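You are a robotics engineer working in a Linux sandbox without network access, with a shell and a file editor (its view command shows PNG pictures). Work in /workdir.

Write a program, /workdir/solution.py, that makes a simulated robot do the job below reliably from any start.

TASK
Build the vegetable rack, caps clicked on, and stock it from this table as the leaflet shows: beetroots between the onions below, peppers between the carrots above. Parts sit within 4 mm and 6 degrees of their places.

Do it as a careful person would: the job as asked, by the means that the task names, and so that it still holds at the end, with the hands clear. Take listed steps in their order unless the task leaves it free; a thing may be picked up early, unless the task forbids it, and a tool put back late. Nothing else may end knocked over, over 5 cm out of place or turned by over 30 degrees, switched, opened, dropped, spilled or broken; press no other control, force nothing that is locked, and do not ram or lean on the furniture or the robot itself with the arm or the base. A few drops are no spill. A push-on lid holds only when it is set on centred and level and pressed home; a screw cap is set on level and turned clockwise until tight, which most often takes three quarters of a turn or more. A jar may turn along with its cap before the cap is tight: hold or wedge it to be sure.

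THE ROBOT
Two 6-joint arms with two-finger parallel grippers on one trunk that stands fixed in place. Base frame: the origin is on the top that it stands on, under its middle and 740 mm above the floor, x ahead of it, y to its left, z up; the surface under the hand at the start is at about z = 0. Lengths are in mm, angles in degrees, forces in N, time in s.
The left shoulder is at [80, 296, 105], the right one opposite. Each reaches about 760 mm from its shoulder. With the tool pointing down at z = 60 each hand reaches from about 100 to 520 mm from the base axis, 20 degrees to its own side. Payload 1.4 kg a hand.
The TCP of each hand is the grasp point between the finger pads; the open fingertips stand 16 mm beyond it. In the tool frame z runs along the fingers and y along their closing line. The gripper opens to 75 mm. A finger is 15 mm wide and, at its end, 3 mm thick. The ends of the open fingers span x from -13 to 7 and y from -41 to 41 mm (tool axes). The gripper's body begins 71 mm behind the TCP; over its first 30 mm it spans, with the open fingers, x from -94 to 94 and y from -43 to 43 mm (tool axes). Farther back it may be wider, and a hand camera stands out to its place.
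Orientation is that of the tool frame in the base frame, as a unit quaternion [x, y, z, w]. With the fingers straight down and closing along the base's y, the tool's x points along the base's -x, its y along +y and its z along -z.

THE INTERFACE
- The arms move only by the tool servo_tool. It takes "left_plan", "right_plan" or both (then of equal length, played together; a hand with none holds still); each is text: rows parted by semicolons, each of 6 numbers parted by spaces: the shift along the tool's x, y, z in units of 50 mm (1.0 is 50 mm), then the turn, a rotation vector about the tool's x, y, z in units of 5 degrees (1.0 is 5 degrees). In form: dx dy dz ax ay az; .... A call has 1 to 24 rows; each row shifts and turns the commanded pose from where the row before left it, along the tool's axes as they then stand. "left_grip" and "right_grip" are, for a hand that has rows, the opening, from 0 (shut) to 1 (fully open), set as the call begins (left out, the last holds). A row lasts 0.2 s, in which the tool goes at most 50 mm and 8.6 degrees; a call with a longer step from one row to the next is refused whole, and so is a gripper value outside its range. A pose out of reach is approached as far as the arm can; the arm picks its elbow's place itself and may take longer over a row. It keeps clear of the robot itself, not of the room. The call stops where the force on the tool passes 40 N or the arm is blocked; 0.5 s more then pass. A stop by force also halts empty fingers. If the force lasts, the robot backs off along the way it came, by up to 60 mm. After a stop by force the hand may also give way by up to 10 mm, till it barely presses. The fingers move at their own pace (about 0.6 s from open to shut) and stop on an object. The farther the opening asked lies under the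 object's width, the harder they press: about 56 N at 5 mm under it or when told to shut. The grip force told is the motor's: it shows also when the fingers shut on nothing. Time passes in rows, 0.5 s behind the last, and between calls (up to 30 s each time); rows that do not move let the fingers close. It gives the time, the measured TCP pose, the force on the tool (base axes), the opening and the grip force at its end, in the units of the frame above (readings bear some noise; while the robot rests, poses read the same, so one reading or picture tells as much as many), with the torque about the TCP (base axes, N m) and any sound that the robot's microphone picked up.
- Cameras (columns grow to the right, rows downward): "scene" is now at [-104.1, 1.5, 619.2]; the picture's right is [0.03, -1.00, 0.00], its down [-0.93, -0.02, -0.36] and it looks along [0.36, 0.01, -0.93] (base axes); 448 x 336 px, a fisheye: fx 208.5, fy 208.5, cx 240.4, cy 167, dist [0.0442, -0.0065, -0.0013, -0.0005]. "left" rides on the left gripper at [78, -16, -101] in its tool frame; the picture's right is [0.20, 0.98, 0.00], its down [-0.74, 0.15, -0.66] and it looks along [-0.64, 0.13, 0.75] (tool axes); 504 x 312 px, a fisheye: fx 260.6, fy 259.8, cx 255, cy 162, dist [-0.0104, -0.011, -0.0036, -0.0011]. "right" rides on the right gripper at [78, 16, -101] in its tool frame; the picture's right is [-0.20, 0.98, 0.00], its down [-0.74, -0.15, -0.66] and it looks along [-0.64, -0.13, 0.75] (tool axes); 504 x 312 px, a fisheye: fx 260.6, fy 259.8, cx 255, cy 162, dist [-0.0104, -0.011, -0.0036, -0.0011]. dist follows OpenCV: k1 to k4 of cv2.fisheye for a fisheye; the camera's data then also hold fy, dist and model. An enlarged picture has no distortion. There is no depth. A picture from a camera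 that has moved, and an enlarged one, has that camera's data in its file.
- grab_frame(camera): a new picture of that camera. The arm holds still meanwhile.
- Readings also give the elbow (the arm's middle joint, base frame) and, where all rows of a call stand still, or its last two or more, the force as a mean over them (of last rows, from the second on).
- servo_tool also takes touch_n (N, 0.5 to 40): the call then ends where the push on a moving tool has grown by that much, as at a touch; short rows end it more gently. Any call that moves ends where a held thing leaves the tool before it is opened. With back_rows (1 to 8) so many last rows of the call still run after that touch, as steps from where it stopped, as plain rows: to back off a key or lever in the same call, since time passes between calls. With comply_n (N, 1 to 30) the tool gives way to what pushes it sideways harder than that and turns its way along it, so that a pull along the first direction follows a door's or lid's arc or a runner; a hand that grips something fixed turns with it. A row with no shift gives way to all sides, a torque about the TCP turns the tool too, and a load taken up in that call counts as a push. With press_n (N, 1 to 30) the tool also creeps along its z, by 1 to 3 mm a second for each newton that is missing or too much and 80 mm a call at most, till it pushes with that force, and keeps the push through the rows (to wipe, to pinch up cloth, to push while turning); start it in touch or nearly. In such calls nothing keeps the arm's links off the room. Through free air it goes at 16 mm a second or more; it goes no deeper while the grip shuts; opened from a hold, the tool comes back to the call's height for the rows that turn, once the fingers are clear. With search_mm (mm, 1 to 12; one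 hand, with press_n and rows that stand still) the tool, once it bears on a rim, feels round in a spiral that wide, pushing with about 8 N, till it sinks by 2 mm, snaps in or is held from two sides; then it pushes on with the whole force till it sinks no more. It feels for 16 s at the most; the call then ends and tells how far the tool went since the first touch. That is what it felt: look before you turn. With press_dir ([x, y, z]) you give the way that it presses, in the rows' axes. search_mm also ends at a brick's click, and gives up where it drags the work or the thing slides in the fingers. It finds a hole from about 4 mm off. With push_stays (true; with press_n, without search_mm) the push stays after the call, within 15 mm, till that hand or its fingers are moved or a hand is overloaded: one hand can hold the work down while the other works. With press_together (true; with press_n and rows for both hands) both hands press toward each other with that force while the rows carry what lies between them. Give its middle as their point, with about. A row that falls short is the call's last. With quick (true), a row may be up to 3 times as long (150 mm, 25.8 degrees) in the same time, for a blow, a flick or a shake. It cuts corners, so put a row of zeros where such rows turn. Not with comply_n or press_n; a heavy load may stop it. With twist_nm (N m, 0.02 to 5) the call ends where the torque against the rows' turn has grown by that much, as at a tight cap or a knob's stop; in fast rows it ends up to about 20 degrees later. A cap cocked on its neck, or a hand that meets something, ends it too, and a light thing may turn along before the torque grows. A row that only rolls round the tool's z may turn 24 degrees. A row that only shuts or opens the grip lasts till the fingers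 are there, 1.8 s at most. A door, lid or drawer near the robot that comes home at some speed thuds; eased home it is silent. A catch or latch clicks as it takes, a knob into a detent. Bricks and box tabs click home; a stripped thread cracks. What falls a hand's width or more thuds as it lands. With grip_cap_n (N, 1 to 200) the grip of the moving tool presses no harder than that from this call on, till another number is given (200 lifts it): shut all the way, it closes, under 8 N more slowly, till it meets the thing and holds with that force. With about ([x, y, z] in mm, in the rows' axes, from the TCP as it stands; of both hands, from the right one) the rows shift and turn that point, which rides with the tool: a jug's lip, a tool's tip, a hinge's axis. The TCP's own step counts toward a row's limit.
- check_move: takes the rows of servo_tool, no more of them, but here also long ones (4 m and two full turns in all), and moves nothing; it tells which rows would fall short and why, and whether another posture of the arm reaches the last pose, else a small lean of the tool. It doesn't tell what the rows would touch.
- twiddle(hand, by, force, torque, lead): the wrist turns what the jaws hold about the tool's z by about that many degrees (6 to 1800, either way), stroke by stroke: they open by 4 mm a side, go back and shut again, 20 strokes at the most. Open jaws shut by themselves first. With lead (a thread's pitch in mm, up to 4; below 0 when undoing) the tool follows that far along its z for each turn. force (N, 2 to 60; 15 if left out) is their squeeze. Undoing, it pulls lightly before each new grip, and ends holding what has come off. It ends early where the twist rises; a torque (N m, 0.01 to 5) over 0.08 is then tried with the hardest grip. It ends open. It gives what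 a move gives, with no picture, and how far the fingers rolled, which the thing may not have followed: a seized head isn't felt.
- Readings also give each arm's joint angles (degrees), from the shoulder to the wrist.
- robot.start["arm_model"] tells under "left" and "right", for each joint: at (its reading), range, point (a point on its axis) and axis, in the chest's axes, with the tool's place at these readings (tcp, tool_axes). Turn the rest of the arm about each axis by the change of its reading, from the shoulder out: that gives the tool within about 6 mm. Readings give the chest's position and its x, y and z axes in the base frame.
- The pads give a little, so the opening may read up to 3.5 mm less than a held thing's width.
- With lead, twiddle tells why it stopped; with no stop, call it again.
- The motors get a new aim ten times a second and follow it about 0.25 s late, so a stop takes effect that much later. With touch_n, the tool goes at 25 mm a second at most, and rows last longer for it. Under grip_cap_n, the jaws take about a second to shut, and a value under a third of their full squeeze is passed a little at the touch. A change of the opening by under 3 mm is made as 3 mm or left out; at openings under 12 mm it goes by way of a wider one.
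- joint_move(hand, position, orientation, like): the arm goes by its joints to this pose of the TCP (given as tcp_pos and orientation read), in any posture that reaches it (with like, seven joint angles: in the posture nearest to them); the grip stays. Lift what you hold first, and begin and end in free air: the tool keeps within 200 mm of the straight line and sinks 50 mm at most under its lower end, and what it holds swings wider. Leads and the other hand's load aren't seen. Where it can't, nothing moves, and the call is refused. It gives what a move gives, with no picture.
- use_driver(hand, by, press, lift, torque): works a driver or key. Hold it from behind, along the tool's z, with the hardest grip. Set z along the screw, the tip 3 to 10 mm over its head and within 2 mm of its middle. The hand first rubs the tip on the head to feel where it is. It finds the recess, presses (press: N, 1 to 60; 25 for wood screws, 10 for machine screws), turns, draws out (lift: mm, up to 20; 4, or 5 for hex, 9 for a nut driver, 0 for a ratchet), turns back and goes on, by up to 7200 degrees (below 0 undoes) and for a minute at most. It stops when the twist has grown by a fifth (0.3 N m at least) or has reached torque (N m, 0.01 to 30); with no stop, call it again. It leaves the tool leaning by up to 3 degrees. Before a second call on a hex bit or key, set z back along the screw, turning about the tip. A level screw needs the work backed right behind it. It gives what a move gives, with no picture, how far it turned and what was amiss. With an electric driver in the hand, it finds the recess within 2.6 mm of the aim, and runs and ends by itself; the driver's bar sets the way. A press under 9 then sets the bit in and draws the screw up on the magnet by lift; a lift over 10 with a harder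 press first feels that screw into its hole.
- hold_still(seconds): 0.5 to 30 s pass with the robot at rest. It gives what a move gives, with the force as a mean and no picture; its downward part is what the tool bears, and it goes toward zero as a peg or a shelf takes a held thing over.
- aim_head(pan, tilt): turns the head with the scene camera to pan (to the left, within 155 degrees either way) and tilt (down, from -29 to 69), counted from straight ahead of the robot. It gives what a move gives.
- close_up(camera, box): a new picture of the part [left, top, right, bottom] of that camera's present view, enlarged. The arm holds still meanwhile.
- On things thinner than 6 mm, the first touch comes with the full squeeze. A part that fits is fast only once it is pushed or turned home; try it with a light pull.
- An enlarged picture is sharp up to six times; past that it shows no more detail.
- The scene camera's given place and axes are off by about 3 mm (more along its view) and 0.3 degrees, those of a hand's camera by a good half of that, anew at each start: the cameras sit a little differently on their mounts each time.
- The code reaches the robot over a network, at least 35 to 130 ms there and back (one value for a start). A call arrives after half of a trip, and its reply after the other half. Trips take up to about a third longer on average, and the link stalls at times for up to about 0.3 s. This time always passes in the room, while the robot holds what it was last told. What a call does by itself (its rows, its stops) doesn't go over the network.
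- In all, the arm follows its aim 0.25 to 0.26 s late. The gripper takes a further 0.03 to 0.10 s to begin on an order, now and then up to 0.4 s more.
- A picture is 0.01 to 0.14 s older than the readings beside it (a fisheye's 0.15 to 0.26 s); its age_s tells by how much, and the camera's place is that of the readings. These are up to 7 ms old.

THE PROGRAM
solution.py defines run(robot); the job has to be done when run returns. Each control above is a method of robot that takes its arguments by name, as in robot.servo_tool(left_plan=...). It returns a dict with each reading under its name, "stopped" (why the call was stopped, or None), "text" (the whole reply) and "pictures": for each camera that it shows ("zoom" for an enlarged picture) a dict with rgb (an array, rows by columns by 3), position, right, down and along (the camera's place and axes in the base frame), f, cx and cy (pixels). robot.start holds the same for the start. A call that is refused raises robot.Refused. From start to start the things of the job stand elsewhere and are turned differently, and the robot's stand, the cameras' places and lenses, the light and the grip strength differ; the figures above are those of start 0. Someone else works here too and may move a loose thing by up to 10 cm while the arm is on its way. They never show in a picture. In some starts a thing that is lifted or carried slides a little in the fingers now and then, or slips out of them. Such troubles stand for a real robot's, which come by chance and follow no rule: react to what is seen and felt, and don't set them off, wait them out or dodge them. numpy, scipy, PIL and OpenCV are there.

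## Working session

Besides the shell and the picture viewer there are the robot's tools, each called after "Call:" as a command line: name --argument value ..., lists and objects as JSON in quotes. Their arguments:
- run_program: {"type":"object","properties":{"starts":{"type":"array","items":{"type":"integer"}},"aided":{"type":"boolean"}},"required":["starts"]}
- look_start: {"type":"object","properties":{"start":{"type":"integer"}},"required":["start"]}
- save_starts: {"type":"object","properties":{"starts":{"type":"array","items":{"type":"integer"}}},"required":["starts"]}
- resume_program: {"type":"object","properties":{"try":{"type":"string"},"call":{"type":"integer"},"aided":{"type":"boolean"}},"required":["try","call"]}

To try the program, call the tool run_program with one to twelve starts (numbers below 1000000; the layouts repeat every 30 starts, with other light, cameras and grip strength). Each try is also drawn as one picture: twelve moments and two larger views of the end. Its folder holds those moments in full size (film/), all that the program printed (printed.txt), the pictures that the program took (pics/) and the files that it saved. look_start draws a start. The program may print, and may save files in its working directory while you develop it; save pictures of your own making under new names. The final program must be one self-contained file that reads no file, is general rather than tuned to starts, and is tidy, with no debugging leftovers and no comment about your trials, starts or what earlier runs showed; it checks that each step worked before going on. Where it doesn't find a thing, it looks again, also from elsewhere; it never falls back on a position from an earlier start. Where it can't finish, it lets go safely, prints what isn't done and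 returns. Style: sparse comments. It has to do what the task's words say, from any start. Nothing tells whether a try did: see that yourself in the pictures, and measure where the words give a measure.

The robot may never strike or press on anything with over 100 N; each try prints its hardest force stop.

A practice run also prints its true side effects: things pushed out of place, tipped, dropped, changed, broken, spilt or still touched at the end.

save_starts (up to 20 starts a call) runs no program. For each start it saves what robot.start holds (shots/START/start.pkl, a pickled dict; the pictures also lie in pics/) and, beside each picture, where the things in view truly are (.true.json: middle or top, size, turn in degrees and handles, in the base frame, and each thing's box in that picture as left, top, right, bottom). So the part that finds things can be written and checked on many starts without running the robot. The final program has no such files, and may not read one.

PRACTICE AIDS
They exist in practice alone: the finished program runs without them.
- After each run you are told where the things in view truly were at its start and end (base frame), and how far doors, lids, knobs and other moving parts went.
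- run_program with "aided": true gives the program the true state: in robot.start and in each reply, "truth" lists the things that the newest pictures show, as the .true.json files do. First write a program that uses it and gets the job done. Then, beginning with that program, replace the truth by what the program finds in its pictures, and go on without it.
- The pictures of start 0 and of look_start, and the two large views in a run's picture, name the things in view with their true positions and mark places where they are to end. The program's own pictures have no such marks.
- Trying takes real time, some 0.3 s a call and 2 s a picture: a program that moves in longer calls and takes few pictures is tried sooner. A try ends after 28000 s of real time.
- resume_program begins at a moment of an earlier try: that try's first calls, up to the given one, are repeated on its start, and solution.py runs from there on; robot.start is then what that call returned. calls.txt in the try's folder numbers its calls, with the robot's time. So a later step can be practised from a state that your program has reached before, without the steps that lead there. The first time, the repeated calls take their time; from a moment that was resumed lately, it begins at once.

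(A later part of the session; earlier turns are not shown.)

```bash
cd /workdir && cat src/p4_plan.py
```

```text
# ---------------------------------------------------------------- planning

WEIGHTS = {"onion": 0.7, "beetroot": 0.6, "pepper": 0.6, "carrot": 0.6, "cap": 0.0, "post": 0.3, "yellow": 1.5}


def solid(pose, half=(0, 0, 0), radius=0.0):
    """A box with rounded edges; it may be as thin as a rod or a ball."""
    return pose, half, radius


def rod(a, b, radius):
    axis = np.subtract(b, a)
    pose = shift(*np.add(a, b) / 2) @ turn("z", np.degrees(np.arctan2(axis[1], axis[0])))
    return solid(pose @ turn("y", np.degrees(np.arctan2(norm(axis[:2]), axis[2]))), (0, 0, norm(axis) / 2), radius)


def basket_solids(lug_foot):
    a, b, _ = basket_wall(31, 1)
    solids = [solid(shift(z=FLOOR / 2), (a - 4, b - 4, FLOOR / 2))]
    for side in range(4):
        along, out = (b, a) if side % 2 else (a, b)
        solids.append(solid(turn("z", 90 * side) @ shift(0, out, 31) @ turn("x", -5.65), (along - 4, 0, 29), 2.2))
    for x, y in LUGS:
        solids.append(solid(shift(x, y, (lug_foot + RIM) / 2), (8, 8, (RIM - lug_foot) / 2 - 4), 4))
        solids.append(solid(shift(np.sign(x) * (a - 3), np.sign(y) * (b - 3), 31), (0, 0, 26), 5))
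    return solids


SOLIDS = {
    "green": basket_solids(0),
    "yellow": basket_solids(RING_FOOT),
    "holder": [solid(shift(z=18), (117, 22, 18)), solid(shift(z=3), (120, 32, 3))],
    "tray": [solid(shift(z=2), (150, 126, 2))] + [solid(turn("z", 90 * side) @ shift(0, out, 8), (along, 3, 4), 4)
                                                 for side, (along, out) in enumerate(((152, 130), (130, 152)) * 2)],
    "post": [rod((0, 0, 7), (0, 0, SHOULDER - 5), 7.5), rod((0, 0, SHOULDER), (0, 0, POST_LENGTH - 4), 4.8)],
    "cap": [solid(shift(z=9), (5, 5, 3), 6)],
    "onion": [solid(shift(), radius=26), rod((0, 0, 0), (0, 0, 27), 6)],
    "beetroot": [solid(shift(), radius=24)],
    "pepper": [rod((0, 0, -10), (0, 0, -2), 26.5), rod((0, 0, 0), (0, 0, 33), 6)],
    "carrot": [rod((-0.5, -2.5, 0), (-2, 0, 60), 14.6), rod((4.5, -0.5, -65), (0, -3, -10), 10.5)],
}
LOADS = {
    "yellow": np.vstack([balls(9, span(100, 25), span(66, 22), [9]), balls(11, LUGS[::2, 0], LUGS[:2, 1], [54]),
                         np.insert(rounded_loop(110, 75, 14, 55)[::2], 3, 9, axis=1)]),
    "post": bead_line((0, 0, 7), (0, 0, POST_LENGTH - 6), 8, 14),
    "cap": balls(12, [0], [0], [10]),
    "onion": balls(26, [0], [0], [0]),
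    "beetroot": balls(24, [0], [0], [0]),
    "pepper": balls(26, [0], [0], (-11, 0)),
    "carrot": CARROT[1:8, [1, 2, 0, 3]] + (0, 0, 0, 1),
}


class Thing:
    """A thing of the job, or a slot for one. If it has a base, it rides on that."""

    def __init__(self, kind, local=None, base=None, score=1.0):
        self.kind, self.local, self.base, self.score = kind, local, base, score
        self.tries, self.mends, self.allowance = 0, 0, np.zeros(3)

    @property
    def pose(self):
        return self.local if self.base is None else self.base.pose @ self.local

    @pose.setter
    def pose(self, pose):
        self.local = pose if self.base is None else inv(self.base.pose) @ pose

    @property
    def place(self):
        return self.pose[:3, 3]

    @property
    def points(self):
        return apply(self.pose, SHAPES[self.kind].points)

    def rest_on(self, base):
        pose, self.base = self.pose, base
        self.pose = pose

    def solids(self):
        return [(self.pose @ pose, half, radius) for pose, half, radius in SOLIDS[self.kind]]


class Space:
    """What an arm has to keep clear of, and from where the head watches."""

    def __init__(self, solids, eye=None):
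        self.eye = eye
        poses, halves, radii = zip(*solids)
        back = inv(np.array(poses)).astype(np.float32)
        self.axes, self.origins = back[:, :3, :3].transpose(2, 1, 0).reshape(3, -1), back[:, :3, 3].T
        self.halves, self.radii = np.array(halves, np.float32).T, np.array(radii, np.float32)

    def gaps(self, centres, radii):
        """Least gap from each set of balls to each solid."""
        result = []
        for part in np.array_split(centres.astype(np.float32), len(centres) // 40 + 1):
            local = (part.reshape(-1, 3) @ self.axes).reshape(part.shape + (len(self.radii),))
            beyond = np.abs(local + self.origins) - self.halves
            gap = np.sqrt((np.maximum(beyond, 0) ** 2).sum(2)) + np.minimum(beyond.max(2), 0)
            result.append((gap - np.float32(radii)[:, None]).min(1) - self.radii)
        return np.vstack(result)

    def sight_gap(self, eyes, points):
        share = np.linspace(0.02, 1, 50)[:, None]
        lines = points[..., None, :] + share * (eyes - points)[..., None, :]
        return self.gaps(lines.reshape(-1, len(share), 3), np.zeros(len(share))).min(1)


def sweep(arm, angles, opening, load=None):
    """Centres and radii of the balls of an arm and its load, and the gap between its own parts."""
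    groups = arm.body(angles, opening)
    if load is not None:
        groups.append((apply(arm.pose_at(angles), load[:, :3]), load[:, 3]))
    near, near_radii = (np.concatenate(part, axis) for part, axis in zip(zip(*groups[:3]), (1, 0)))
    far, far_radii = (np.concatenate(part, axis) for part, axis in zip(zip(groups[7], *groups[10:]), (1, 0)))
    own = norm(far[:, :, None] - near[:, None], axis=-1) - far_radii[:, None] - near_radii
    centres, radii = (np.concatenate(part, axis) for part, axis in zip(zip(*groups), (1, 0)))
    foot = norm(centres[:, len(near_radii):] - arm.foot[:3, 3] - (0, 0, 70), axis=-1) - radii[len(near_radii):] - 75
    return centres, radii, 3 * np.minimum(own.min((1, 2)) - 8, foot.min(1) - 12)


def load_of(kind, grip):
    return np.c_[apply(grip, LOADS[kind][:, :3]), LOADS[kind][:, 3]]


def clearance(arm, space, angles, opening, load=None):
    centres, radii, own = sweep(arm, angles, opening, load)
    return np.minimum(space.gaps(centres, radii).min(1), own)


def strain(arm, space, poses, opening, costs, weight=1.0, ample=14.0):
    """Adds to costs what speaks against each tool pose: joints near their ends and narrow gaps."""
    costs = np.array(costs, float)
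    live = np.flatnonzero(np.isfinite(costs))
    angles = arm.angles_for(poses[live])
    leeway = arm.leeway(angles)
    wrist = chain(arm.side, np.nan_to_num(angles))[2]
    good = (leeway > 2.5) & (norm(wrist[:, :2, 3], axis=1) > 70) & (angles[:, 2] > 25)
    costs[live[~good]] = np.inf
    live, angles = live[good], angles[good]
    if len(live):
        centres, radii, own = sweep(arm, angles, opening)
        gaps = np.c_[space.gaps(centres, radii), own]
        awkward = 2 * ramp(leeway[good], 10, 2) ** 2 + 0.3 * ((angles[:, 4] - 90) / 45) ** 2
        awkward += 2 * ramp(distance(poses[live], arm.foot), 480, 750) ** 2 + 4 * ramp(angles[:, 2], 55, 25) ** 2
        awkward += sum(2.5 * np.exp(-(norm(angles - sore, axis=1) / 18) ** 2) for sore in arm.sore)
        narrow = 4 * (np.maximum(1 - gaps / ample, 0) ** 4).sum(1)
        costs[live] += np.where(gaps.min(1) < 0.3, np.inf, weight * (awkward + narrow))
    return costs


def screening(arm, eye, tools, opening, points):
    """For each tool pose, the share of its points that the arm hides from the eye."""
    centres, radii, _ = sweep(arm, arm.angles_for(tools), opening)
    rays = unit(points - eye)
    along = np.minimum((centres - eye) @ np.swapaxes(rays, 1, 2), norm(points - eye, axis=-1)[:, None])
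    gaps = norm((centres - eye)[:, :, None] - along[..., None] * rays[:, None], axis=-1) - radii[:, None]
    return ramp(gaps.min(1), 9, 0).mean(1)


class Router:
    """Finds ways for an arm with its load, as lists of joint angles."""

    def __init__(self, arm, space, opening, rng):
        self.arm, self.space, self.opening, self.rng = arm, space, opening, rng
        self.load = load_of(arm.held.kind, arm.grip) if arm.held else None

    def gaps(self, angles):
        return clearance(self.arm, self.space, angles, self.opening, self.load) - (0 if self.arm.views else 25)

    def way_out(self, angles):
        """From a narrow place to where there is room, in short steps through the widest gap."""
        arm, rng = self.arm, self.rng
        ways, ranks, gaps = angles[None, None], np.zeros(1), self.gaps(angles[None])
        for stride in (12, 16, 20, 25, 30, 30, 35, 35, 35):
            if gaps[0] > 30:
                break
            parents = rng.integers(len(ways), size=400)
            spins = rng.normal(size=(400, 3)) * rng.uniform(size=(400, 1)) ** 2 / 6
            steps = stride * np.c_[unit(rng.normal(size=(400, 3)) + (0, 0, 0.5)), spins]
            trials = arm.angles_for(stepped(arm.pose_at(ways[parents, -1]), steps))
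            good = (arm.leeway(trials) > 3) & (trials[:, 2] > 20)
            if not good.any():
                break
            parents, trials = parents[good], trials[good]
            gaps = np.minimum(self.gaps(trials), 35)
            ranks = 0.5 * ranks[parents] + gaps + 0.15 * distance(arm.pose_at(trials), arm.pose_at(angles))
            best = np.argsort(-ranks)[:30]
            for share in (0.33, 0.67):
                between = self.gaps(trials[best] + share * (ways[parents[best], -1] - trials[best]))
                ranks[best] += 2 * np.minimum(between - gaps[best], 0)
            best = best[np.argsort(-ranks[best])[:8]]
            ways = np.concatenate([ways[parents[best]], trials[best, None]], 1)
            ranks, gaps = ranks[best], gaps[best]
        return list(ways[0])

    def way_between(self, start, goal, margin, count):
        """A way through random postures that keeps a margin, less of it near its ends; or None."""
        arm, rng, ends = self.arm, self.rng, np.array([start, goal])
        end_gaps, end_centres = self.gaps(ends), sweep(arm, ends, self.opening, self.load)[0]

        def clear(angles):
            centres = sweep(arm, angles, self.opening, self.load)[0]
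            away = norm(centres[:, None] - end_centres, axis=-1).max(-1)
            needed = np.minimum(margin, (end_gaps - 1.5 + 0.12 * away).min(1))
            wrist = turn("z", arm.side * angles[:, 0]) @ chain(arm.side, angles)[2]
            return (self.gaps(angles) >= needed) & (wrist[:, 0, 3] > 45)

        def length(a, b):
            return norm((a - b) * (7, 7, 6, 4, 3, 2), axis=-1)

        line = start + np.clip(rng.uniform(-0.4, 1.4, (count, 1)), 0, 1) * (goal - start)
        line[:, 1:] += rng.uniform(size=(count, 1)) ** 3 * (PARK - line)[:, 1:]
        noise = rng.normal(size=(count, 6)) * (10, 16, 18, 8, 6, 10) * rng.uniform(0.2, 0.7 + count / 600, (count, 1))
        noise[:, 3] -= noise[:, 1] + noise[:, 2] + np.abs(noise[:, 3])
        lifts = arm.angles_for(shift(z=np.array([25, 50, 90, 140])) @ arm.pose_at(ends)[:, None])
        nodes = np.vstack([*lifts, line + noise, PARK])
        nodes[:, 3] = np.minimum(nodes[:, 3], HIGH[3] - 6)
        nodes = nodes[arm.leeway(nodes) > 3]
        nodes = np.vstack([ends, nodes[clear(nodes)]])
        lengths = length(nodes[:, None], nodes)
        weights, checked = lengths + lengths ** 2 / 3000 + 60, set()
        for _ in range(count * count // 700):
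            before = dijkstra(weights, indices=1, return_predecessors=True)[1]
            path = [0]
            while path[-1] > -1 and path[-1] != 1:
                path.append(before[path[-1]])
            if path[-1] != 1:
                break
            for a, b in zip(path, path[1:]):
                if (a, b) not in checked:
                    between = np.linspace(nodes[a], nodes[b], int(lengths[a, b] / 12) + 3)[1:-1]
                    fine = clear(between)
                    if not fine.all():
                        weights[a, b] = weights[b, a] = 0
                        weights[length(nodes, between[~fine][0]) < 40] *= 1.15
                        break
                    checked.add((a, b))
            else:
                return list(nodes[path[1:-1]])
        return None

    def route(self, goal):
        out, back = [self.arm.angles], [goal]
        for margin, count in ((30, 200), (30, 350), (18, 450), (18, 650), (9, 800), (6, 1000)):
            middle = self.way_between(out[-1], back[-1], margin, count)
            if middle is not None:
                return out[1:] + middle + back[::-1]
            out, back = self.way_out(out[0]), self.way_out(goal)
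        self.arm.sore.append(goal)
        raise Setback("no free way")


class Handling:
    """How a kind of thing is held: tool poses in its own frame with their costs, openings and squeeze.

    The loaded hand comes and goes straight up and down, by lift where it takes the thing and by drop at its place.
    """

    def __init__(self, grips, costs, width, wide, loose, squeeze, lift, drop, turns=np.arange(0, 360, 10)):
        self.grips, self.costs, self.turns = grips, costs, turn("z", turns)
        self.width, self.wide, self.loose, self.squeeze = width, wide, loose, squeeze
        self.lift, self.drop = lift, drop


def round_handling(width, height, leans):
    pitch, lean = grid(np.arange(40, 141, 10), leans).T
    grips = shift(z=height) @ facing(0, pitch, lean) @ shift(1, 0, -6)
    costs = ((pitch - 85) / 35) ** 2 + (lean / 22) ** 2
    return Handling(grips, costs, width, width + 17, width + 9, 22, 45, 45)


def post_handling():
    pitch = np.r_[np.arange(15, 86, 5), np.arange(95, 166, 10)]
    height = np.maximum(POST_LENGTH - 48 / np.sin(np.radians(pitch)), 105)
    costs = ((pitch - 70) / 40) ** 2
    return Handling(shift(z=height) @ facing(0, pitch) @ shift(2, 0, -2), costs, 15, 42, 30, 200, 45, 64)


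def cap_handling():
    pitch = np.arange(40, 141, 5)
    tip = 16 * np.sin(np.radians(pitch)) + np.where(pitch < 90, 7, -6) * np.cos(np.radians(pitch))
    back = (tip + 2.5 - 11) / np.sin(np.radians(pitch))
    grips = shift(z=11) @ facing(0, pitch) @ shift(z=-back)
    return Handling(grips, ((pitch - 90) / 28) ** 2, 22, 42, 32, 200, 40, 26)


def on_carrot(along, half=8):
    """A level frame in a carrot, halfway between two of its sections."""
    a, b = (np.array([np.interp(along + end, CARROT[:, 0], CARROT[:, k]) for k in (1, 2)]) for end in (-half, half))
    return shift(*(a + b) / 2, along) @ turn("x", np.degrees(a[1] - b[1]) / (2 * half)) @ turn("y", -90)


def carrot_handling():
    pitch, bearing, along, lean = grid(np.arange(45, 136, 7.5), (0, 180), (-40, -20, 0, 20, 40), (-17, 0, 17)).T
    grips = on_carrot(along) @ shift(z=1) @ turn("x", lean) @ facing(bearing, pitch) @ shift(1, 0, -10)
    return Handling(grips, ((pitch - 85) / 35) ** 2 + ((along - 15) / 50) ** 2, 26, 46, 34, 22, 45, 45, (0,))


def carrot_pushes():
    """Tool poses with the straight edges of both fingers against a carrot's side, their tips just off the floor."""
    pitch, side = grid(np.arange(50, 91, 2.5), (-1, 1)).T
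    depth = 16 - (9.5 + 13.5 * np.cos(np.radians(pitch))) / np.sin(np.radians(pitch))
    return on_carrot(12, 35) @ facing(-92.4 * side, pitch) @ shift(-20.4, 0, -depth)


def basket_handling():
    pitch, flip, along, side = grid(np.arange(40, 141, 5), (0, 180), (-25, -12, 0, 12, 25), (0, 90, 180, 270)).T
    short = side % 180 > 0
    wall = turn("z", side) @ shift(0, np.where(short, *basket_wall(50, 0.7)[:2]), 50) @ turn("x", -5.65)
    grips = wall @ shift(x=along) @ facing(flip, pitch)
    return Handling(grips, ((pitch - 90) / 35) ** 2 + (along / 18) ** 2 + short, 3, 34, 22, 200, 40, 42, (0,))


HANDLING = {
    "onion": round_handling(51, 0, (-30, -15, 0, 15, 30)),
    "beetroot": round_handling(46, 0, (-30, -15, 0, 15, 30)),
    "pepper": round_handling(52, 2, (0,)),
    "carrot": carrot_handling(),
    "cap": cap_handling(),
    "post": post_handling(),
    "yellow": basket_handling(),
}
PUSHES, PUSH_OPENING = carrot_pushes(), 68
# Points of the fitted parts that the head should see as they go home.
WATCHED = {"post": grid([0], [0], (-14, 0, 40, 80)), "cap": grid([0], [0], (-12, 2)), "yellow": np.c_[LUGS, [RIM] * 4]}


def fits_between(kind, opening):
    width = HANDLING[kind].width
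    return abs(opening - width) < 0.2 * width + 3


class Visit:
    """The hand at a thing: the thing's pose, the tool's pose on it, and where the empty hand waits."""

    def __init__(self, pose, tool, hover, cost):
        self.pose, self.tool, self.hover, self.cost = pose, tool, hover, cost


def visits(arm, space, kind, poses, grips, opening, rise, costs, placing=False):
    """For each grip the best visit to a thing that is at one of the poses; costs go by grip and pose."""
    handling = HANDLING[kind]
    costs = np.repeat(np.broadcast_to(costs, (len(grips), len(poses))), len(handling.turns))
    poses = (poses[:, None] @ handling.turns).reshape(-1, 4, 4)
    tools = (poses @ grips[:, None]).reshape(-1, 4, 4)
    costs = np.where(arm.leeway(arm.angles_for(shift(z=rise) @ tools)) > 2.5, costs, np.inf)
    costs = strain(arm, space, tools, opening, costs)
    live = np.flatnonzero(np.isfinite(costs))
    if placing and kind in WATCHED and len(live):
        points = apply(shift(z=rise) @ poses[live % len(poses)], WATCHED[kind])
        costs[live] += 2.5 * screening(arm, space.eye, shift(z=rise) @ tools[live], opening, points)
        if kind == "cap":
            costs[live] += 5 * ramp(arm.leeway(arm.pressing(arm.angles_for(tools[live]), 22)), 2, -8)
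    table = costs.reshape(len(grips), -1)
    table[table > np.sort(table)[:, :6].max(1, keepdims=True)] = np.inf
    for share in (0, 0.5, 1):
        costs = strain(arm, space, shift(z=share * rise) @ tools, handling.width, costs, weight=0.25)
    ways = [tools @ shift(z=-65), shift(z=65) @ tools, shift(z=40) @ tools @ shift(z=-35)]
    options = np.array([costs + extra for extra in (0, 0.3, 0.15)])
    for k, way in enumerate(ways):
        for share in (0.3, 0.6, 1):
            options[k] = strain(arm, space, tools + share * (way - tools), opening, options[k], weight=0.2)
    best = options.min(0).reshape(len(grips), -1).argmin(1)
    result = []
    for k, index in enumerate(best):
        n = k * len(poses) + index
        way = options[:, n].argmin()
        result.append(Visit(poses[index], tools[n], ways[way][n], options[way, n]))
    return result


def picks(arm, space, thing):
    handling = HANDLING[thing.kind]
    return visits(arm, space, thing.kind, thing.pose[None], handling.grips, handling.wide, handling.lift,
                  handling.costs[:, None])


def places(arm, space, kind, goals, grips, costs):
    handling = HANDLING[kind]
    return visits(arm, space, kind, goals, grips, handling.loose, handling.drop, costs, placing=True)
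```

```bash
cd /workdir && cat src/p5_table.py && cat dev/harness.py dev/full.py
```

```text
# ------------------------------------------------------------------- table

HEAD = {"pan": -6, "tilt": 56}
TABLE_AREA = ((0, 700), (-900, 660))
SEAT, CAP_GAP = 12.0, 1.5
FLAT = np.diag([4, 4, 0.15, 0.03, 0.03, 2.0]) ** 2
BALLS = ("onion", "beetroot")
PLUMP = (*BALLS, "pepper")
VEGETABLES = (*PLUMP, "carrot")

# The leaflet, step by step: what goes where in which basket.
LEAFLET = [
    ("onion", "green", [shift(x, y, FLOOR + 25) for x, y in grid((-73, 73), (-34, 34))]),
    ("beetroot", "green", [shift(0, y, FLOOR + 23) for y in (-34, 34)]),
    ("post", "green", [shift(x, y, SEAT) for x, y in LUGS]),
    ("yellow", "green", [shift(z=SEAT + SHOULDER - RING_FOOT)]),
    ("cap", "yellow", [shift(x, y, RIM + CAP_GAP) for x, y in LUGS]),
    ("carrot", "yellow", [shift(0, y, FLOOR + 14) @ turn("y", 90) for y in (-50, 50)]),
    ("pepper", "yellow", [shift(x, 0, FLOOR + 38) for x in (-44, 44)]),
]
COUNTS = {kind: len(poses) for kind, _, poses in LEAFLET}
LIMITS = (0.7, 0.75, 0.85, 0.95, 1.1, np.inf)  # The misfit that is let pass after so many corrections.
SEATED = {"post": (0.7, 0.7, 3, 0.5, 0.5, 0.01), "yellow": (2, 2, 2, 0.7, 0.7, 1), "cap": (1.5, 1.5, 3, 2, 2, 0.01)}


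def freedom(thing):
    """The covariance of how a resting thing may lie off its known pose."""
    if thing.base is not None and thing.kind in SEATED:
        return np.diag(SEATED[thing.kind]) ** 2
    if thing.kind in ("green", "yellow", "holder"):
        return FLAT
    if thing.kind == "post" and tilt(thing.pose) < 45:
        return np.diag([3, 3, 2.5, 0.3, 0.3, 0.01]) ** 2
    return np.diag([5, 5, 0.4, 0.3, 0.3, 4 if abs(thing.pose[2, 2]) < 0.7 else 0.01]) ** 2


def misfit(thing, slot):
    """How far a thing is from a slot, as a share of what is allowed."""
    local = inv(slot.pose) @ thing.pose
    lean = abs(np.degrees(np.arcsin(local[1, 2]))) if thing.kind == "carrot" else tilt(local)
    off = norm(local[:3, 3] * (1, 1, 0.5 if thing.kind in SEATED else 1))
    return max(off / 4, 0 if thing.kind in BALLS else lean / 6)


def gap_between(thing, other):
    load = LOADS[thing.kind]
    return Space(other.solids()).gaps(apply(thing.pose, load[:, :3])[None], load[:, 3]).min()


class Table:
    """What is known to be on the table, and the head's camera that watches it."""

    def __init__(self, robot, arms):
        self.robot, self.arms = robot, arms
        self.correction, self.doubt = None, np.diag([0.25, 0.25, 0.25, 0.02, 0.02, 0.02]) ** 2
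        self.green, self.yellow, self.holder = Thing("green"), Thing("yellow"), Thing("holder")
        self.tray = self.overview = None
        self.parts, self.room, self.phantoms = [self.yellow], [], []
        baskets = {"green": self.green, "yellow": self.yellow}
        self.slots = [Thing(kind, pose, baskets[basket]) for kind, basket, poses in LEAFLET for pose in poses]

    @property
    def things(self):
        held = [arm.held for arm in self.arms]
        return [thing for thing in (self.green, self.holder, *self.parts) if thing not in held]

    @property
    def stacked(self):
        return self.yellow.base is not None

    def loose(self, kind):
        return [thing for thing in self.things if thing.kind == kind and thing.base is None]

    def missing(self, kind):
        return COUNTS[kind] - sum(thing.kind == kind for thing in self.parts)

    def open_slots(self, kind=None):
        filled = [thing.base for thing in self.parts]
        return [slot for slot in self.slots if slot not in filled and kind in (None, slot.kind)]

    def forget(self, thing):
        thing.rest_on(None)
        if thing in self.parts[1:]:
            self.parts.remove(thing)

    def space(self, arm, *ignored):
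        solids = [part for thing in self.things if thing not in ignored for part in thing.solids()]
        other = self.arms[arm is self.arms[0]]
        for centres, radii in other.body(PARK, 0)[:8]:
            solids.append(rod(centres[0], centres[-1], radii.max() + 25))
        return Space(self.room + solids + [solid(other.foot, (35, 100, 20), 5), rod(
            other.foot[:3, 3], other.foot[:3, 3] + (0, 0, 160), 60)], self.overview.eye)

    def support(self, place):
        """The basket or tray that lies under a place, if any."""
        for thing, half in ((self.yellow, (110, 75)), (self.green, (110, 75)), (self.tray, (150, 125))):
            if thing and thing.place[2] < place[2] and (abs(apply(inv(thing.pose), [place])[0, :2]) < half).all():
                return thing
        return None

    def floor_at(self, place):
        support = self.support(place)
        return support.place[2] + FLOOR if support else 0.0

    def lay(self, thing):
        """Takes a thing that was let go to lie at rest."""
        rest, (x, y, _) = RESTS[thing.kind][0][0], thing.pose[:3, 2]
        spin = turn("z", np.degrees(np.arctan2(y, x)) * (tilt(rest) > 45))
        thing.pose = shift(*thing.place[:2], self.floor_at(thing.place + (0, 0, 10))) @ spin @ rest

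    def astray(self, least):
        """The vegetables that are too far off their places and worth another try."""
        return [thing for thing in self.things if thing.kind in VEGETABLES and thing.base
                and misfit(thing, thing.base) > max(least, LIMITS[thing.base.mends])]

    def free_spots(self, thing):
        """Slots on the bare table or tray where a thing could wait."""
        if thing.kind not in RESTS:
            return []
        space = Space(self.room[1:-1] + [part for other in self.things if other is not thing for part in other.solids()])
        spots, load = [], LOADS[thing.kind]
        headings = (0, 90, 180, 270) if tilt(RESTS[thing.kind][0][0]) > 45 else (0,)
        for x, y, angle in grid(np.arange(160, 540, 60), np.arange(-750, self.holder.place[1], 60), headings):
            floor = self.floor_at((x, y, 10))
            spot = Thing(thing.kind, shift(x, y, floor) @ turn("z", angle) @ RESTS[thing.kind][0][0])
            free = space.gaps(apply(spot.pose, load[:, :3])[None], load[:, 3]).min() > 30
            if free and self.support((x, y, 10)) in (None, self.tray):
                spots.append(spot)
        return spots

    @contextlib.contextmanager
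    def imagined(self, kind):
        """For a while, the table as it will be when the turn of a kind of things comes."""
        before = [(thing, thing.base, thing.local) for thing in self.parts]
        for slot in self.open_slots():
            if slot.kind == kind:
                break
            for thing in self.loose(slot.kind)[:1]:
                thing.base, thing.local = slot, np.eye(4)
        yield
        for thing, base, local in before:
            thing.base, thing.local = base, local

    # Pictures

    def look(self, points=None, margin=8):
        """A picture from the head, enlarged round points if there are any."""
        if points is None:
            picture = self.robot.grab_frame(camera="scene")["pictures"]["scene"]
        else:
            picture = self.robot.close_up(camera="scene", box=self.overview.box(points, margin))["pictures"]["zoom"]
        pose = camera_pose(picture)
        shot = Shot(picture, pose if self.correction is None else self.correction @ pose, self.doubt)
        shot = shot.without([hull for arm in self.arms for hull in arm.hulls(3)])
        if points is None:
            self.overview = shot
        return shot

    def view_of(self, shot, thing):
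        """The picture without what stands in front of a thing."""
        points = thing.points
        far, low = np.percentile(norm((points - shot.eye)[:, :2], axis=1), 90), points[:, 2].min()
        parts = [apply(arm.pose @ arm.grip, SHAPES[arm.held.kind].points) for arm in self.arms
                 if arm.held not in (None, thing)]
        for other in self.things:
            if other is thing:
                continue
            hulls = [other.points]
            if other.kind in LUG_HULLS:
                hulls = apply(other.pose, LUG_HULLS[other.kind])
                eye, middle = apply(inv(other.pose), [shot.eye, points.mean(0)])
                parts += [apply(other.pose, hull) for normal, offset, hull in SCREENS
                          if low < other.place[2] + RIM - 5
                          and ((eye @ normal > offset) != (middle @ normal > offset) or middle[2] < 0)]
            alike = SHAPES[other.kind].colour == SHAPES[thing.kind].colour
            parts += [hull for hull in hulls
                      if alike or hull[:, 2].max() > low + 4 and norm((hull.mean(0) - shot.eye)[:2]) < far]
        return shot.tinted(self.green.points).without(parts)

    def track(self, shot, thing, cover=None):
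        """Moves a thing to where the picture shows it: True if it does, None if the place is hidden."""
        shot, shape = self.view_of(shot, thing), SHAPES[thing.kind]
        pose, _, matched = shot.locate(shape, thing.pose, freedom(thing) if cover is None else cover)
        if matched > 0.45:
            thing.pose = pose
            return True
        return False if shot.seen_share(shape, thing.pose) > 0.4 else None

    def watch(self, thing):
        return self.track(self.look(thing.points), thing)

    # The survey

    def find_part(self, kind, size, cover, floors=(0,)):
        """Pose and covariance of a basket or the holder, wherever it stands."""
        shape, frames, overview = SHAPES[kind], [], self.overview
        if kind == "holder":
            overview = overview.without([apply(self.yellow.pose, 1.04 * SHAPES["yellow"].points)])
        for floor in floors:
            plan = overview.plan(shape.colour, floor + 0.55 * shape.points[:, 2].max(), TABLE_AREA, 4)
            frames += [(*frame_of(patch), floor) for patch in patches(*plan, 3)]
        frames.sort(key=lambda frame: abs(frame[1] - size[0]) + 2 * abs(frame[2] - size[1]))
        x, y, angle = grid(span(72, 3), span(27, 3), span(12, 2)).T
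        steps, best = shift(x, y) @ turn("z", angle), (None, None, 0)
        for frame, _, _, floor in frames[:3]:
            start = levelled(frame, floor)
            start, _ = overview.search(shape, start, start @ steps, (4, 9))
            shot = self.look(apply(start, shape.points), 14)
            start, _ = shot.search(shape, start, start @ steps, (3, 7))
            best = max(best, shot.fit(shape, start, cover), key=lambda fit: fit[2])
            if best[2] > 0.7:
                break
        if best[2] < 0.45:
            raise Setback(f"the {kind} part is not to be seen")
        return best[:2]

    def level_camera(self):
        """Corrects the head camera's pose so that the baskets lie flat on the table."""
        loose = np.diag([8, 8, 8, 1, 1, 3.0]) ** 2
        found = [self.find_part(kind, (290, 190), loose) for kind in ("green", "yellow")]
        camera = self.overview.pose
        info, pull = np.diag(np.repeat([4.0, 0.3], 3) ** -2), np.zeros(6)
        for pose, cover in found:
            rates = slopes(lambda step: stepped(camera, step) @ inv(camera) @ pose, np.zeros(6))[2:5]
            weight = inv(cover[2:5, 2:5] + np.diag([0.2, 0.08, 0.08]) ** 2)
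            info += rates.T @ weight @ rates
            pull += rates.T @ weight @ step_between(pose, levelled(pose, 0))[2:5]
        self.correction = stepped(camera, np.linalg.solve(info, pull)) @ inv(camera)
        self.overview.pose = self.correction @ camera
        self.green.pose, self.yellow.pose = (levelled(self.correction @ pose, 0) for pose, _ in found)
        self.holder.pose = self.find_part("holder", (250, 75), FLAT)[0]

    def find_baskets(self):
        def move(basket, pose):
            flip = abs(step_between(basket.pose, pose)[5]) > 90
            basket.pose = pose @ turn("z", 180 * flip)

        if self.watch(self.green) is False:
            move(self.green, self.find_part("green", (290, 190), FLAT)[0])
        if self.yellow in self.things and not self.watch(self.yellow):
            slot = next(slot for slot in self.slots if slot.kind == "yellow")
            pose = self.find_part("yellow", (290, 190), FLAT, (0, slot.place[2]))[0]
            self.yellow.rest_on(slot if distance(pose, slot.pose) < 6 else None)
            if self.stacked:
                self.yellow.local = np.eye(4)
            move(self.yellow, pose)

    def find_tray(self):
        share, points = self.overview.plan("wicker", 10, TABLE_AREA, 4)
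        offsets = np.stack(np.broadcast_arrays(span(240, 4)[:, None], span(240, 4), 0), -1)
        best = 0.5
        for angle in np.arange(0, 180, 1.5):
            beyond = (np.abs(apply(turn("z", -angle), offsets)[..., :2]) - (162, 138)).max(-1)
            inner, outer = (beyond < 0) & (beyond > -60), (beyond > 0) & (beyond < 20)
            scores = cv2.filter2D(share, -1, inner / inner.sum() - outer / outer.sum(), borderType=cv2.BORDER_CONSTANT)
            if scores.max() > best:
                best, place = scores.max(), points.reshape(-1, 3)[scores.argmax()]
                self.tray = Thing("tray", shift(*place[:2]) @ turn("z", angle))

    def find_room(self):
        """The walls, the leaflet that leans at the back, and what stands beyond the holder."""
        warmth, points = self.overview.plan("warmth", 0, ((400, 900), (-750, 500)), 5)
        x, y = points[..., 0], points[..., 1]
        limit = 0.4 * np.percentile(warmth[(abs(x - 640) < 40) & (y > -100)], 30) + 0.6 * np.median(warmth[x > 800])
        ends = np.where((cv2.medianBlur(warmth.astype(np.float32), 3) < limit) & (x < 780), x, 0).max(0)
        wall = np.percentile(ends[y[0] > -100], 75)
        covered = np.convolve(ends < wall - 90, np.ones(30) / 30, "valid") > 0.95
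        edge = np.flatnonzero(covered)[-1] + 29 if covered.any() else 29
        foot = np.percentile(ends[max(edge - 60, 0):edge - 2], 70)
        side = min(thing.place[1] for thing in self.things) - 80
        self.room = [
            solid(shift(z=-50), (2000, 2000, 50)), rod((0, 0, 0), (-170, 0, 600), 55),
            solid(shift(wall + 100), (105, 2000, 2000)), solid(shift(y=side - 100), (2000, 100, 2000)),
            solid(shift(foot, y[0, edge] - 215) @ turn("y", 30) @ shift(20, 0, 150), (20, 225, 150)),
            solid(shift(400, self.holder.place[1] + 245, 40), (280, 200, 40))]
        if self.tray is not None:
            self.room += self.tray.solids()[::-1]

    @property
    def area(self):
        return (0, 600), (TABLE_AREA[1][0], self.holder.place[1] + 120)

    def spot(self, shot, area):
        """The loose things that a picture shows, wherever they rest."""
        caps = [thing.points for thing in self.things if thing.kind == "cap" and thing.base]
        shot, found = shot.tinted(self.green.points).without(caps), []
        levels = [(shot.without([self.yellow.points] * self.stacked), 2, area)]
        if self.stacked:
            levels.append((shot, self.yellow.place[2] + FLOOR, np.add.outer(self.yellow.place[:2], (-140, 140))))
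        for (view, floor, region), kind in itertools.product(levels, RESTS):
            if kind == "cap":
                view = view.without([thing.points for thing in found + self.things if thing.kind in BALLS])
            for pose, score in detect(view, kind, floor, region):
                if kind in BALLS and purple_kind(view, pose) != kind:
                    continue
                ray, below = pose[:3, 3] - shot.eye, self.floor_at(pose[:3, 3] + (0, 0, 5))
                if abs(below - floor) < 10 and ray[2] < -0.45 * norm(ray):
                    found.append(Thing(kind, shift(*ray * (below - floor) / ray[2]) @ pose, score=score))
        return found

    def notice(self, shot, centre):
        """Corrects the loose things near centre where a picture from a hand clearly shows them elsewhere."""
        found = self.spot(shot, np.add.outer(centre[:2], (-140, 140)))
        for kind in RESTS:
            things, sights = self.loose(kind), [seen for seen in found if seen.kind == kind]
            ways = np.reshape([distance(a.pose, b.pose) for a in things for b in sights], (len(things), len(sights)))
            for a, b in zip(*linear_sum_assignment(np.minimum(ways, 35))):
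                if 7 < ways[a, b] < 35 and sights[b].score > things[a].score - 0.1:
                    things[a].pose, things[a].score = sights[b].pose, sights[b].score

    def admit(self, found):
        """Takes in the likeliest of the things found, as many as the job has."""
        def merit(thing):
            return thing.score - 0.15 * sum(distance(thing.pose, pose) < 15 for pose in self.phantoms)

        for thing in sorted(found, key=merit, reverse=True):
            apart = all(gap_between(thing, other) > -8 for other in self.parts[1:])
            if apart and merit(thing) > 0.5 and self.missing(thing.kind):
                self.parts.append(thing)
                for slot in sorted(self.open_slots(thing.kind), key=lambda slot: misfit(thing, slot))[:1]:
                    if misfit(thing, slot) < (11 if thing.kind in VEGETABLES and slot.tries else 1):
                        thing.rest_on(slot)

    def find_loose(self):
        overview = self.overview.tinted(self.green.points)
        marks = [patch for colour in ("purple", "pepper", "orange", "red")
                 for patch in patches(*overview.plan(colour, 15, self.area, 2.5))]
        found = []
        while marks:
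            pixels = overview.pixels(np.array([mark.mean(0) for mark in marks]))
            near = (np.abs(pixels[:, None] - pixels) < 36).all(-1)
            group = near[near.sum(1).argmax()]
            found += self.spot(self.look(np.vstack(list(itertools.compress(marks, group))), 14), self.area)
            marks = list(itertools.compress(marks, ~group))
        return found

    def find_posts(self):
        """The posts that stand in the holder or in the sockets."""
        found = []
        for poses in ([self.holder.pose @ shift(x, 0, HOLDER_FLOOR) for x in HOLDER_PLACES],
                      [slot.pose for slot in self.open_slots("post") if slot.tries]):
            posts = [Thing("post", pose) for pose in poses]
            if posts:
                shot = self.look(np.vstack([post.points for post in posts]))
                for post in posts:
                    steps = grid(span(3, 1), span(3, 1), *[[0]] * 4)
                    post.score = shot.search(SHAPES["post"], post.pose, stepped(post.pose, steps))[1] + 0.15
                found += posts
        return found

    def hidden(self, thing):
        """Whether the head is unable to see the place of a thing."""
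        return bool(self.view_of(self.overview, thing).seen_share(SHAPES[thing.kind], thing.pose) < 0.6)

    def survey(self):
        """Finds everything anew that the head can see; the arms have to be out of the way."""
        self.look()
        if self.correction is None:
            self.level_camera()
        self.find_baskets()
        if self.open_slots("post") and self.watch(self.holder) is False:
            self.holder.pose = self.find_part("holder", (250, 75), FLAT)[0]
        unseen = []
        for thing in self.things[2:]:
            if thing is self.yellow:
                continue
            if thing.base is None:
                thing.score = min(thing.score, 0.72)
                unseen += [thing] * self.hidden(thing)
                self.forget(thing)
            elif thing.kind != "cap" and (thing.base.base is self.yellow or not self.stacked):
                if self.watch(thing) is False or misfit(thing, thing.base) > (1.5 if thing.kind == "post" else 11):
                    self.forget(thing)
                elif thing.kind == "post":
                    thing.local = np.eye(4)
        if not self.room:
            self.find_tray()
        self.admit(self.find_loose() + (self.find_posts() if self.missing("post") else []) + unseen)
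        if not self.room:
            self.find_room()


# ---- development harness
import pickle, time, traceback, os
np.set_printoptions(precision=1, suppress=True, linewidth=170)
LOG = []
NAMES = {'green': 'green basket', 'yellow': 'yellow basket', 'post': 'rack post', 'onion': 'red onion', 'beetroot': 'beetroot',
         'pepper': 'green pepper', 'carrot': 'carrot', 'cap': 'post cap'}
class Spy:
    def __init__(s, r):
        s._r = r; s.Refused = r.Refused; s.start = dict(r.start); s.n = s.calls = 0; s.truth = {}; s.clock = 0
    def __getattr__(s, name):
        f = getattr(s._r, name)
        def g(**kw):
            r = f(**kw); s.n += 1; s.calls += 1; s.clock = r.get('clock', s.clock)
            LOG.append((s.n, name, kw, {k: v for k, v in r.items() if k not in ('pictures', 'truth')}, [a.aim for a in JOB[0].arms] if JOB else None))
            if r.get('truth'):
                s.truth = r['truth']
                for t in (s.truth['things'] if isinstance(s.truth, dict) else s.truth):
                    if 'basket' in t['name']: BASKETS[t['name'].split()[0]] = t
            t = r.get('text', '')
            for line in t.split('\n'):
                if any(w in line.lower() for w in ('sound', 'click', 'thud', 'heard')): say('TEXT', line[:200])
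            if r.get('stopped'): say('STOPPED', r['stopped'])
            return r
        return g
JOB = []; SPY = []; BASKETS = {}
OUT = open('log.txt', 'w')
def say(*a):
    builtins.print('[%d %.0fs]' % (SPY[0].n, SPY[0].clock), *a, flush=True, file=OUT)
    if a[0].startswith(('SETBACK', 'END', 'STOPPED')): builtins.print('[%d %.0fs]' % (SPY[0].n, SPY[0].clock), *[str(x)[:90] for x in a], flush=True)
def short(T): return '(%.1f %.1f %.1f h%.1f t%.1f)' % (*T[:3, 3], heading(T), tilt(T))
_fit = Shot.fit
KIND = {id(v): k for k, v in SHAPES.items()}
def fit(self, shape, pose, cover, start=None, reaches=(6, 4, 3, 2, 2)):
    r = _fit(self, shape, pose, cover, start, reaches); k = KIND[id(shape)]
    say('   fit', k, 'cam%d' % self.size[0], 'm%.2f' % r[2], short(r[0]), 'moved', step_between(pose, r[0]), 'sd', np.sqrt(np.diag(r[1])))
    im = cv2.resize(self.rgb[:, :, ::-1].astype(np.uint8), None, fx=1.5, fy=1.5, interpolation=cv2.INTER_CUBIC)
    hid = cv2.resize(self.hidden, im.shape[1::-1], interpolation=cv2.INTER_NEAREST)
    cv2.drawContours(im, cv2.findContours(hid, cv2.RETR_LIST, cv2.CHAIN_APPROX_SIMPLE)[0], -1, (255, 0, 255), 1)
    for u in self.outline(shape, r[0])[1]: cv2.circle(im, tuple(np.round(((u + .5) * 1.5 - .5) * 16).astype(int)), 14, (255, 255, 0), -1, cv2.LINE_AA, 4)
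    cv2.imwrite('f%03d_%s.jpg' % (SPY[0].n, k), im)
    return r
Shot.fit = fit
_learn = Arm.learn
def learn(self, raw, camera, cover):
    b = step_between(self.camera_at(raw, self.errors), camera); t0 = self.pose; _learn(self, raw, camera, cover)
    say('   learn', self.name, len(self.views), 'miss', b, 'tcp moved', step_between(t0, self.pose)[:3], 'left', step_between(self.camera_at(raw, self.errors), camera))
Arm.learn = learn
def harness(main):
    def run(robot):
        spy = Spy(robot); SPY.append(spy); t0 = time.time()
        try: main(spy)
        except Exception: say(traceback.format_exc()); print(traceback.format_exc()[-300:])
        say('END real %.0fs' % (time.time() - t0))
        pickle.dump(LOG, open('log.pkl', 'wb'))
        if JOB: pickle.dump([(a.errors, a.error_cover, a.views) for a in JOB[0].arms], open('cal.pkl', 'wb'))
    return run
_init = Job.__init__
def init(self, robot): _init(self, robot); JOB.append(self)
Job.__init__ = init
def show_table(t):
    for x in t.things + ([t.tray] if t.tray else []): say('  ', x.kind, short(x.pose), '%.2f' % x.score, *(['placed', x.local[:3, 3], 'misfit %.2f' % misfit(x, x.base), 'TRUE', truelocal(x)] if x.base else []))
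    say('   room', [s[0][:3, 3] for s in t.room[2:5]], 'missing', {k: t.missing(k) for k in COUNTS if t.missing(k)})
def wrap(cls, name, after=None, before=None):
    f = getattr(cls, name)
    def g(self, *a, **k):
        if before: before(self, *a, **k)
        r = f(self, *a, **k)
        if after: after(self, r, *a, **k)
        return r
    setattr(cls, name, g)
def pitch(T): return np.degrees(np.arcsin(-T[2, 2]))
def joints(a): return np.round(np.nan_to_num(a)).astype(int)
wrap(Arm, 'slide', lambda s, r, pose, *a, **k: say('   slide z%.0f err' % pose[2, 3], step_between(pose, s.pose), 'F', s.force, 'open', s.opening, *(['part', step_between(pose @ s.grip, s.pose @ s.grip)[:3]] if s.held else [])))
wrap(Arm, 'settle', lambda s, r, pose, *a, **k: say('   settle err', step_between(pose, s.pose), 'F', s.force, *(['part', step_between(pose @ s.grip, s.pose @ s.grip)[:3]] if s.held else [])))
wrap(Arm, 'lean', lambda s, r, pose, f, *a: say('   lean', f, 'err', step_between(pose, s.pose), 'F', s.force, 'clicks', s.clicks))
wrap(Arm, 'fingers', lambda s, r, o, **k: say('   fingers', round(o, 1), '->', s.opening, s.reply[s.name + '_grasp_force']))
wrap(Job, 'take', None, lambda s, p: say('TAKE', p.arm.name, p.thing.kind, short(p.thing.pose), '->', short(p.place.pose), 'slot' if p.slot.base else 'SPOT', 'cost %.1f %.1f pitch %.0f %.0f' % (p.pick.cost, p.cost, pitch(p.pick.tool), pitch(p.place.tool)), joints(p.arm.angles_for(p.pick.tool)), joints(p.arm.angles_for(p.place.tool))))
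wrap(Job, 'advance', None, lambda s: snapshot(s))
wrap(Job, 'hunt', lambda s, r: show_table(s.table), lambda s: say('HUNT'))
wrap(Job, 'recover', lambda s, r: show_table(s.table), lambda s: (snapshot(s), say('RECOVER')))
def placed(t): say('PLACED', t.kind, short(t.pose), 'local', t.local[:3, 3] if t.base else 'LOOSE', 'misfit %.2f' % (misfit(t, t.base) if t.base else -1), 'TRUE', truelocal(t))
wrap(Job, 'deliver', lambda s, r, *a: placed(s.plan.thing))
wrap(Job, 'mend', None, lambda s, t: say('MEND', t.kind, t.local[:3, 3], 'misfit %.2f' % misfit(t, t.base), t.base.mends, 'TRUE', truelocal(t)))
wrap(Job, 'gauge', lambda s, r, a, b: say('   gauge', short(a.pose @ a.grip), 'grip moved', step_between(a.pose @ s.plan.grip, a.pose @ a.grip), 'TRUE', true(Thing(a.held.kind, a.pose @ a.grip)), true(b)[1:2] if true(b) else None))
wrap(Job, 'lower', lambda s, r, a, b, g: say('LOWERED', r, step_between(g, a.pose @ a.grip)), lambda s, a, b, g: say('   from', step_between(g, a.pose @ a.grip)))
wrap(Job, 'nudge', None, lambda s, p: say('NUDGE', p.thing.local[:3, 3], p.arm.name, 'cost %.1f pitch %.0f' % (p.cost, pitch(p.place.tool))))
wrap(Arm, 'insist', lambda s, r, pose: say('   insist err', step_between(pose, s.pose), 'F', s.force))
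wrap(Job, 'recheck', lambda s, r, a, t: say('   recheck', t.kind, short(t.pose), true(t)))
_route = Router.route
def route(s, goal):
    t = time.time(); r = _route(s, goal); say('   route', s.arm.name, len(r), '%.1fs' % (time.time() - t), 'gaps', s.gaps(np.array([s.arm.angles] + r))); return r
Router.route = route
import builtins, io, zlib, base64
def print(*a, **k):
    if a and a[0] == 'Looking again:': say('SETBACK', *a[1:])
    else: builtins.print(*a, **k)
STATES = {}
class Packer(pickle.Pickler):
    def persistent_id(s, o):
        if o is SPY[0]: return 'robot'
        if isinstance(o, type) and globals().get(o.__name__) is o and o.__module__ == Job.__module__: return o.__name__
        if isinstance(o, np.ndarray) and o.dtype == np.float32 and o.size > 50000: return 'none'
        if isinstance(o, dict) and 'rgb' in o: return 'none'
class Unpacker(pickle.Unpickler):
    def persistent_load(s, i): return SPY[0] if i == 'robot' else None if i == 'none' else globals()[i]
def snapshot(j):
    b = io.BytesIO(); Packer(b).dump(j); STATES[SPY[0].calls] = zlib.compress(b.getvalue())
    pickle.dump(STATES, open('states.pkl', 'wb')); say('SNAP', SPY[0].calls)
def restore(robot):
    n, S = pickle.loads(base64.b85decode(STATE)); robot.n = robot.calls = n
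    j = Unpacker(io.BytesIO(zlib.decompress(S))).load(); JOB.append(j)
    j.table.look()
    return j
CENTRE = {'post': 95, 'cap': 9, 'green': 31, 'yellow': 31}
def true(thing):
    """true minus believed centre, true yaw and tilt"""
    T = SPY[0].truth; T = T['things'] if isinstance(T, dict) and T else T
    c = [t for t in T if t['name'] == NAMES[thing.kind]]
    if c:
        near = apply(thing.pose, [[0, 0, CENTRE.get(thing.kind, 0)]])[0]
        t = min(c, key=lambda t: norm(np.array(t['centre']) - near)); return t['centre'], np.array(t['centre']) - near, t['yaw'], t['tilt']
def truelocal(thing):
    """true offset from the true slot, tilt"""
    r = true(thing)
    if not r or not thing.base or thing.base.base.kind not in BASKETS: return r
    basket = thing.base.base; b = BASKETS[basket.kind]; yaw = heading(basket.pose) + (b['yaw'] - heading(basket.pose) + 90) % 180 - 90
    slot = shift(*b['centre'][:2], b['centre'][2] - 31) @ turn('z', yaw) @ thing.base.local
    return apply(inv(slot), [r[0]])[0] - (0, 0, CENTRE.get(thing.kind, 0)), r[2], r[3]
SETBACKS=6
_run = run
run = harness(_run)
```

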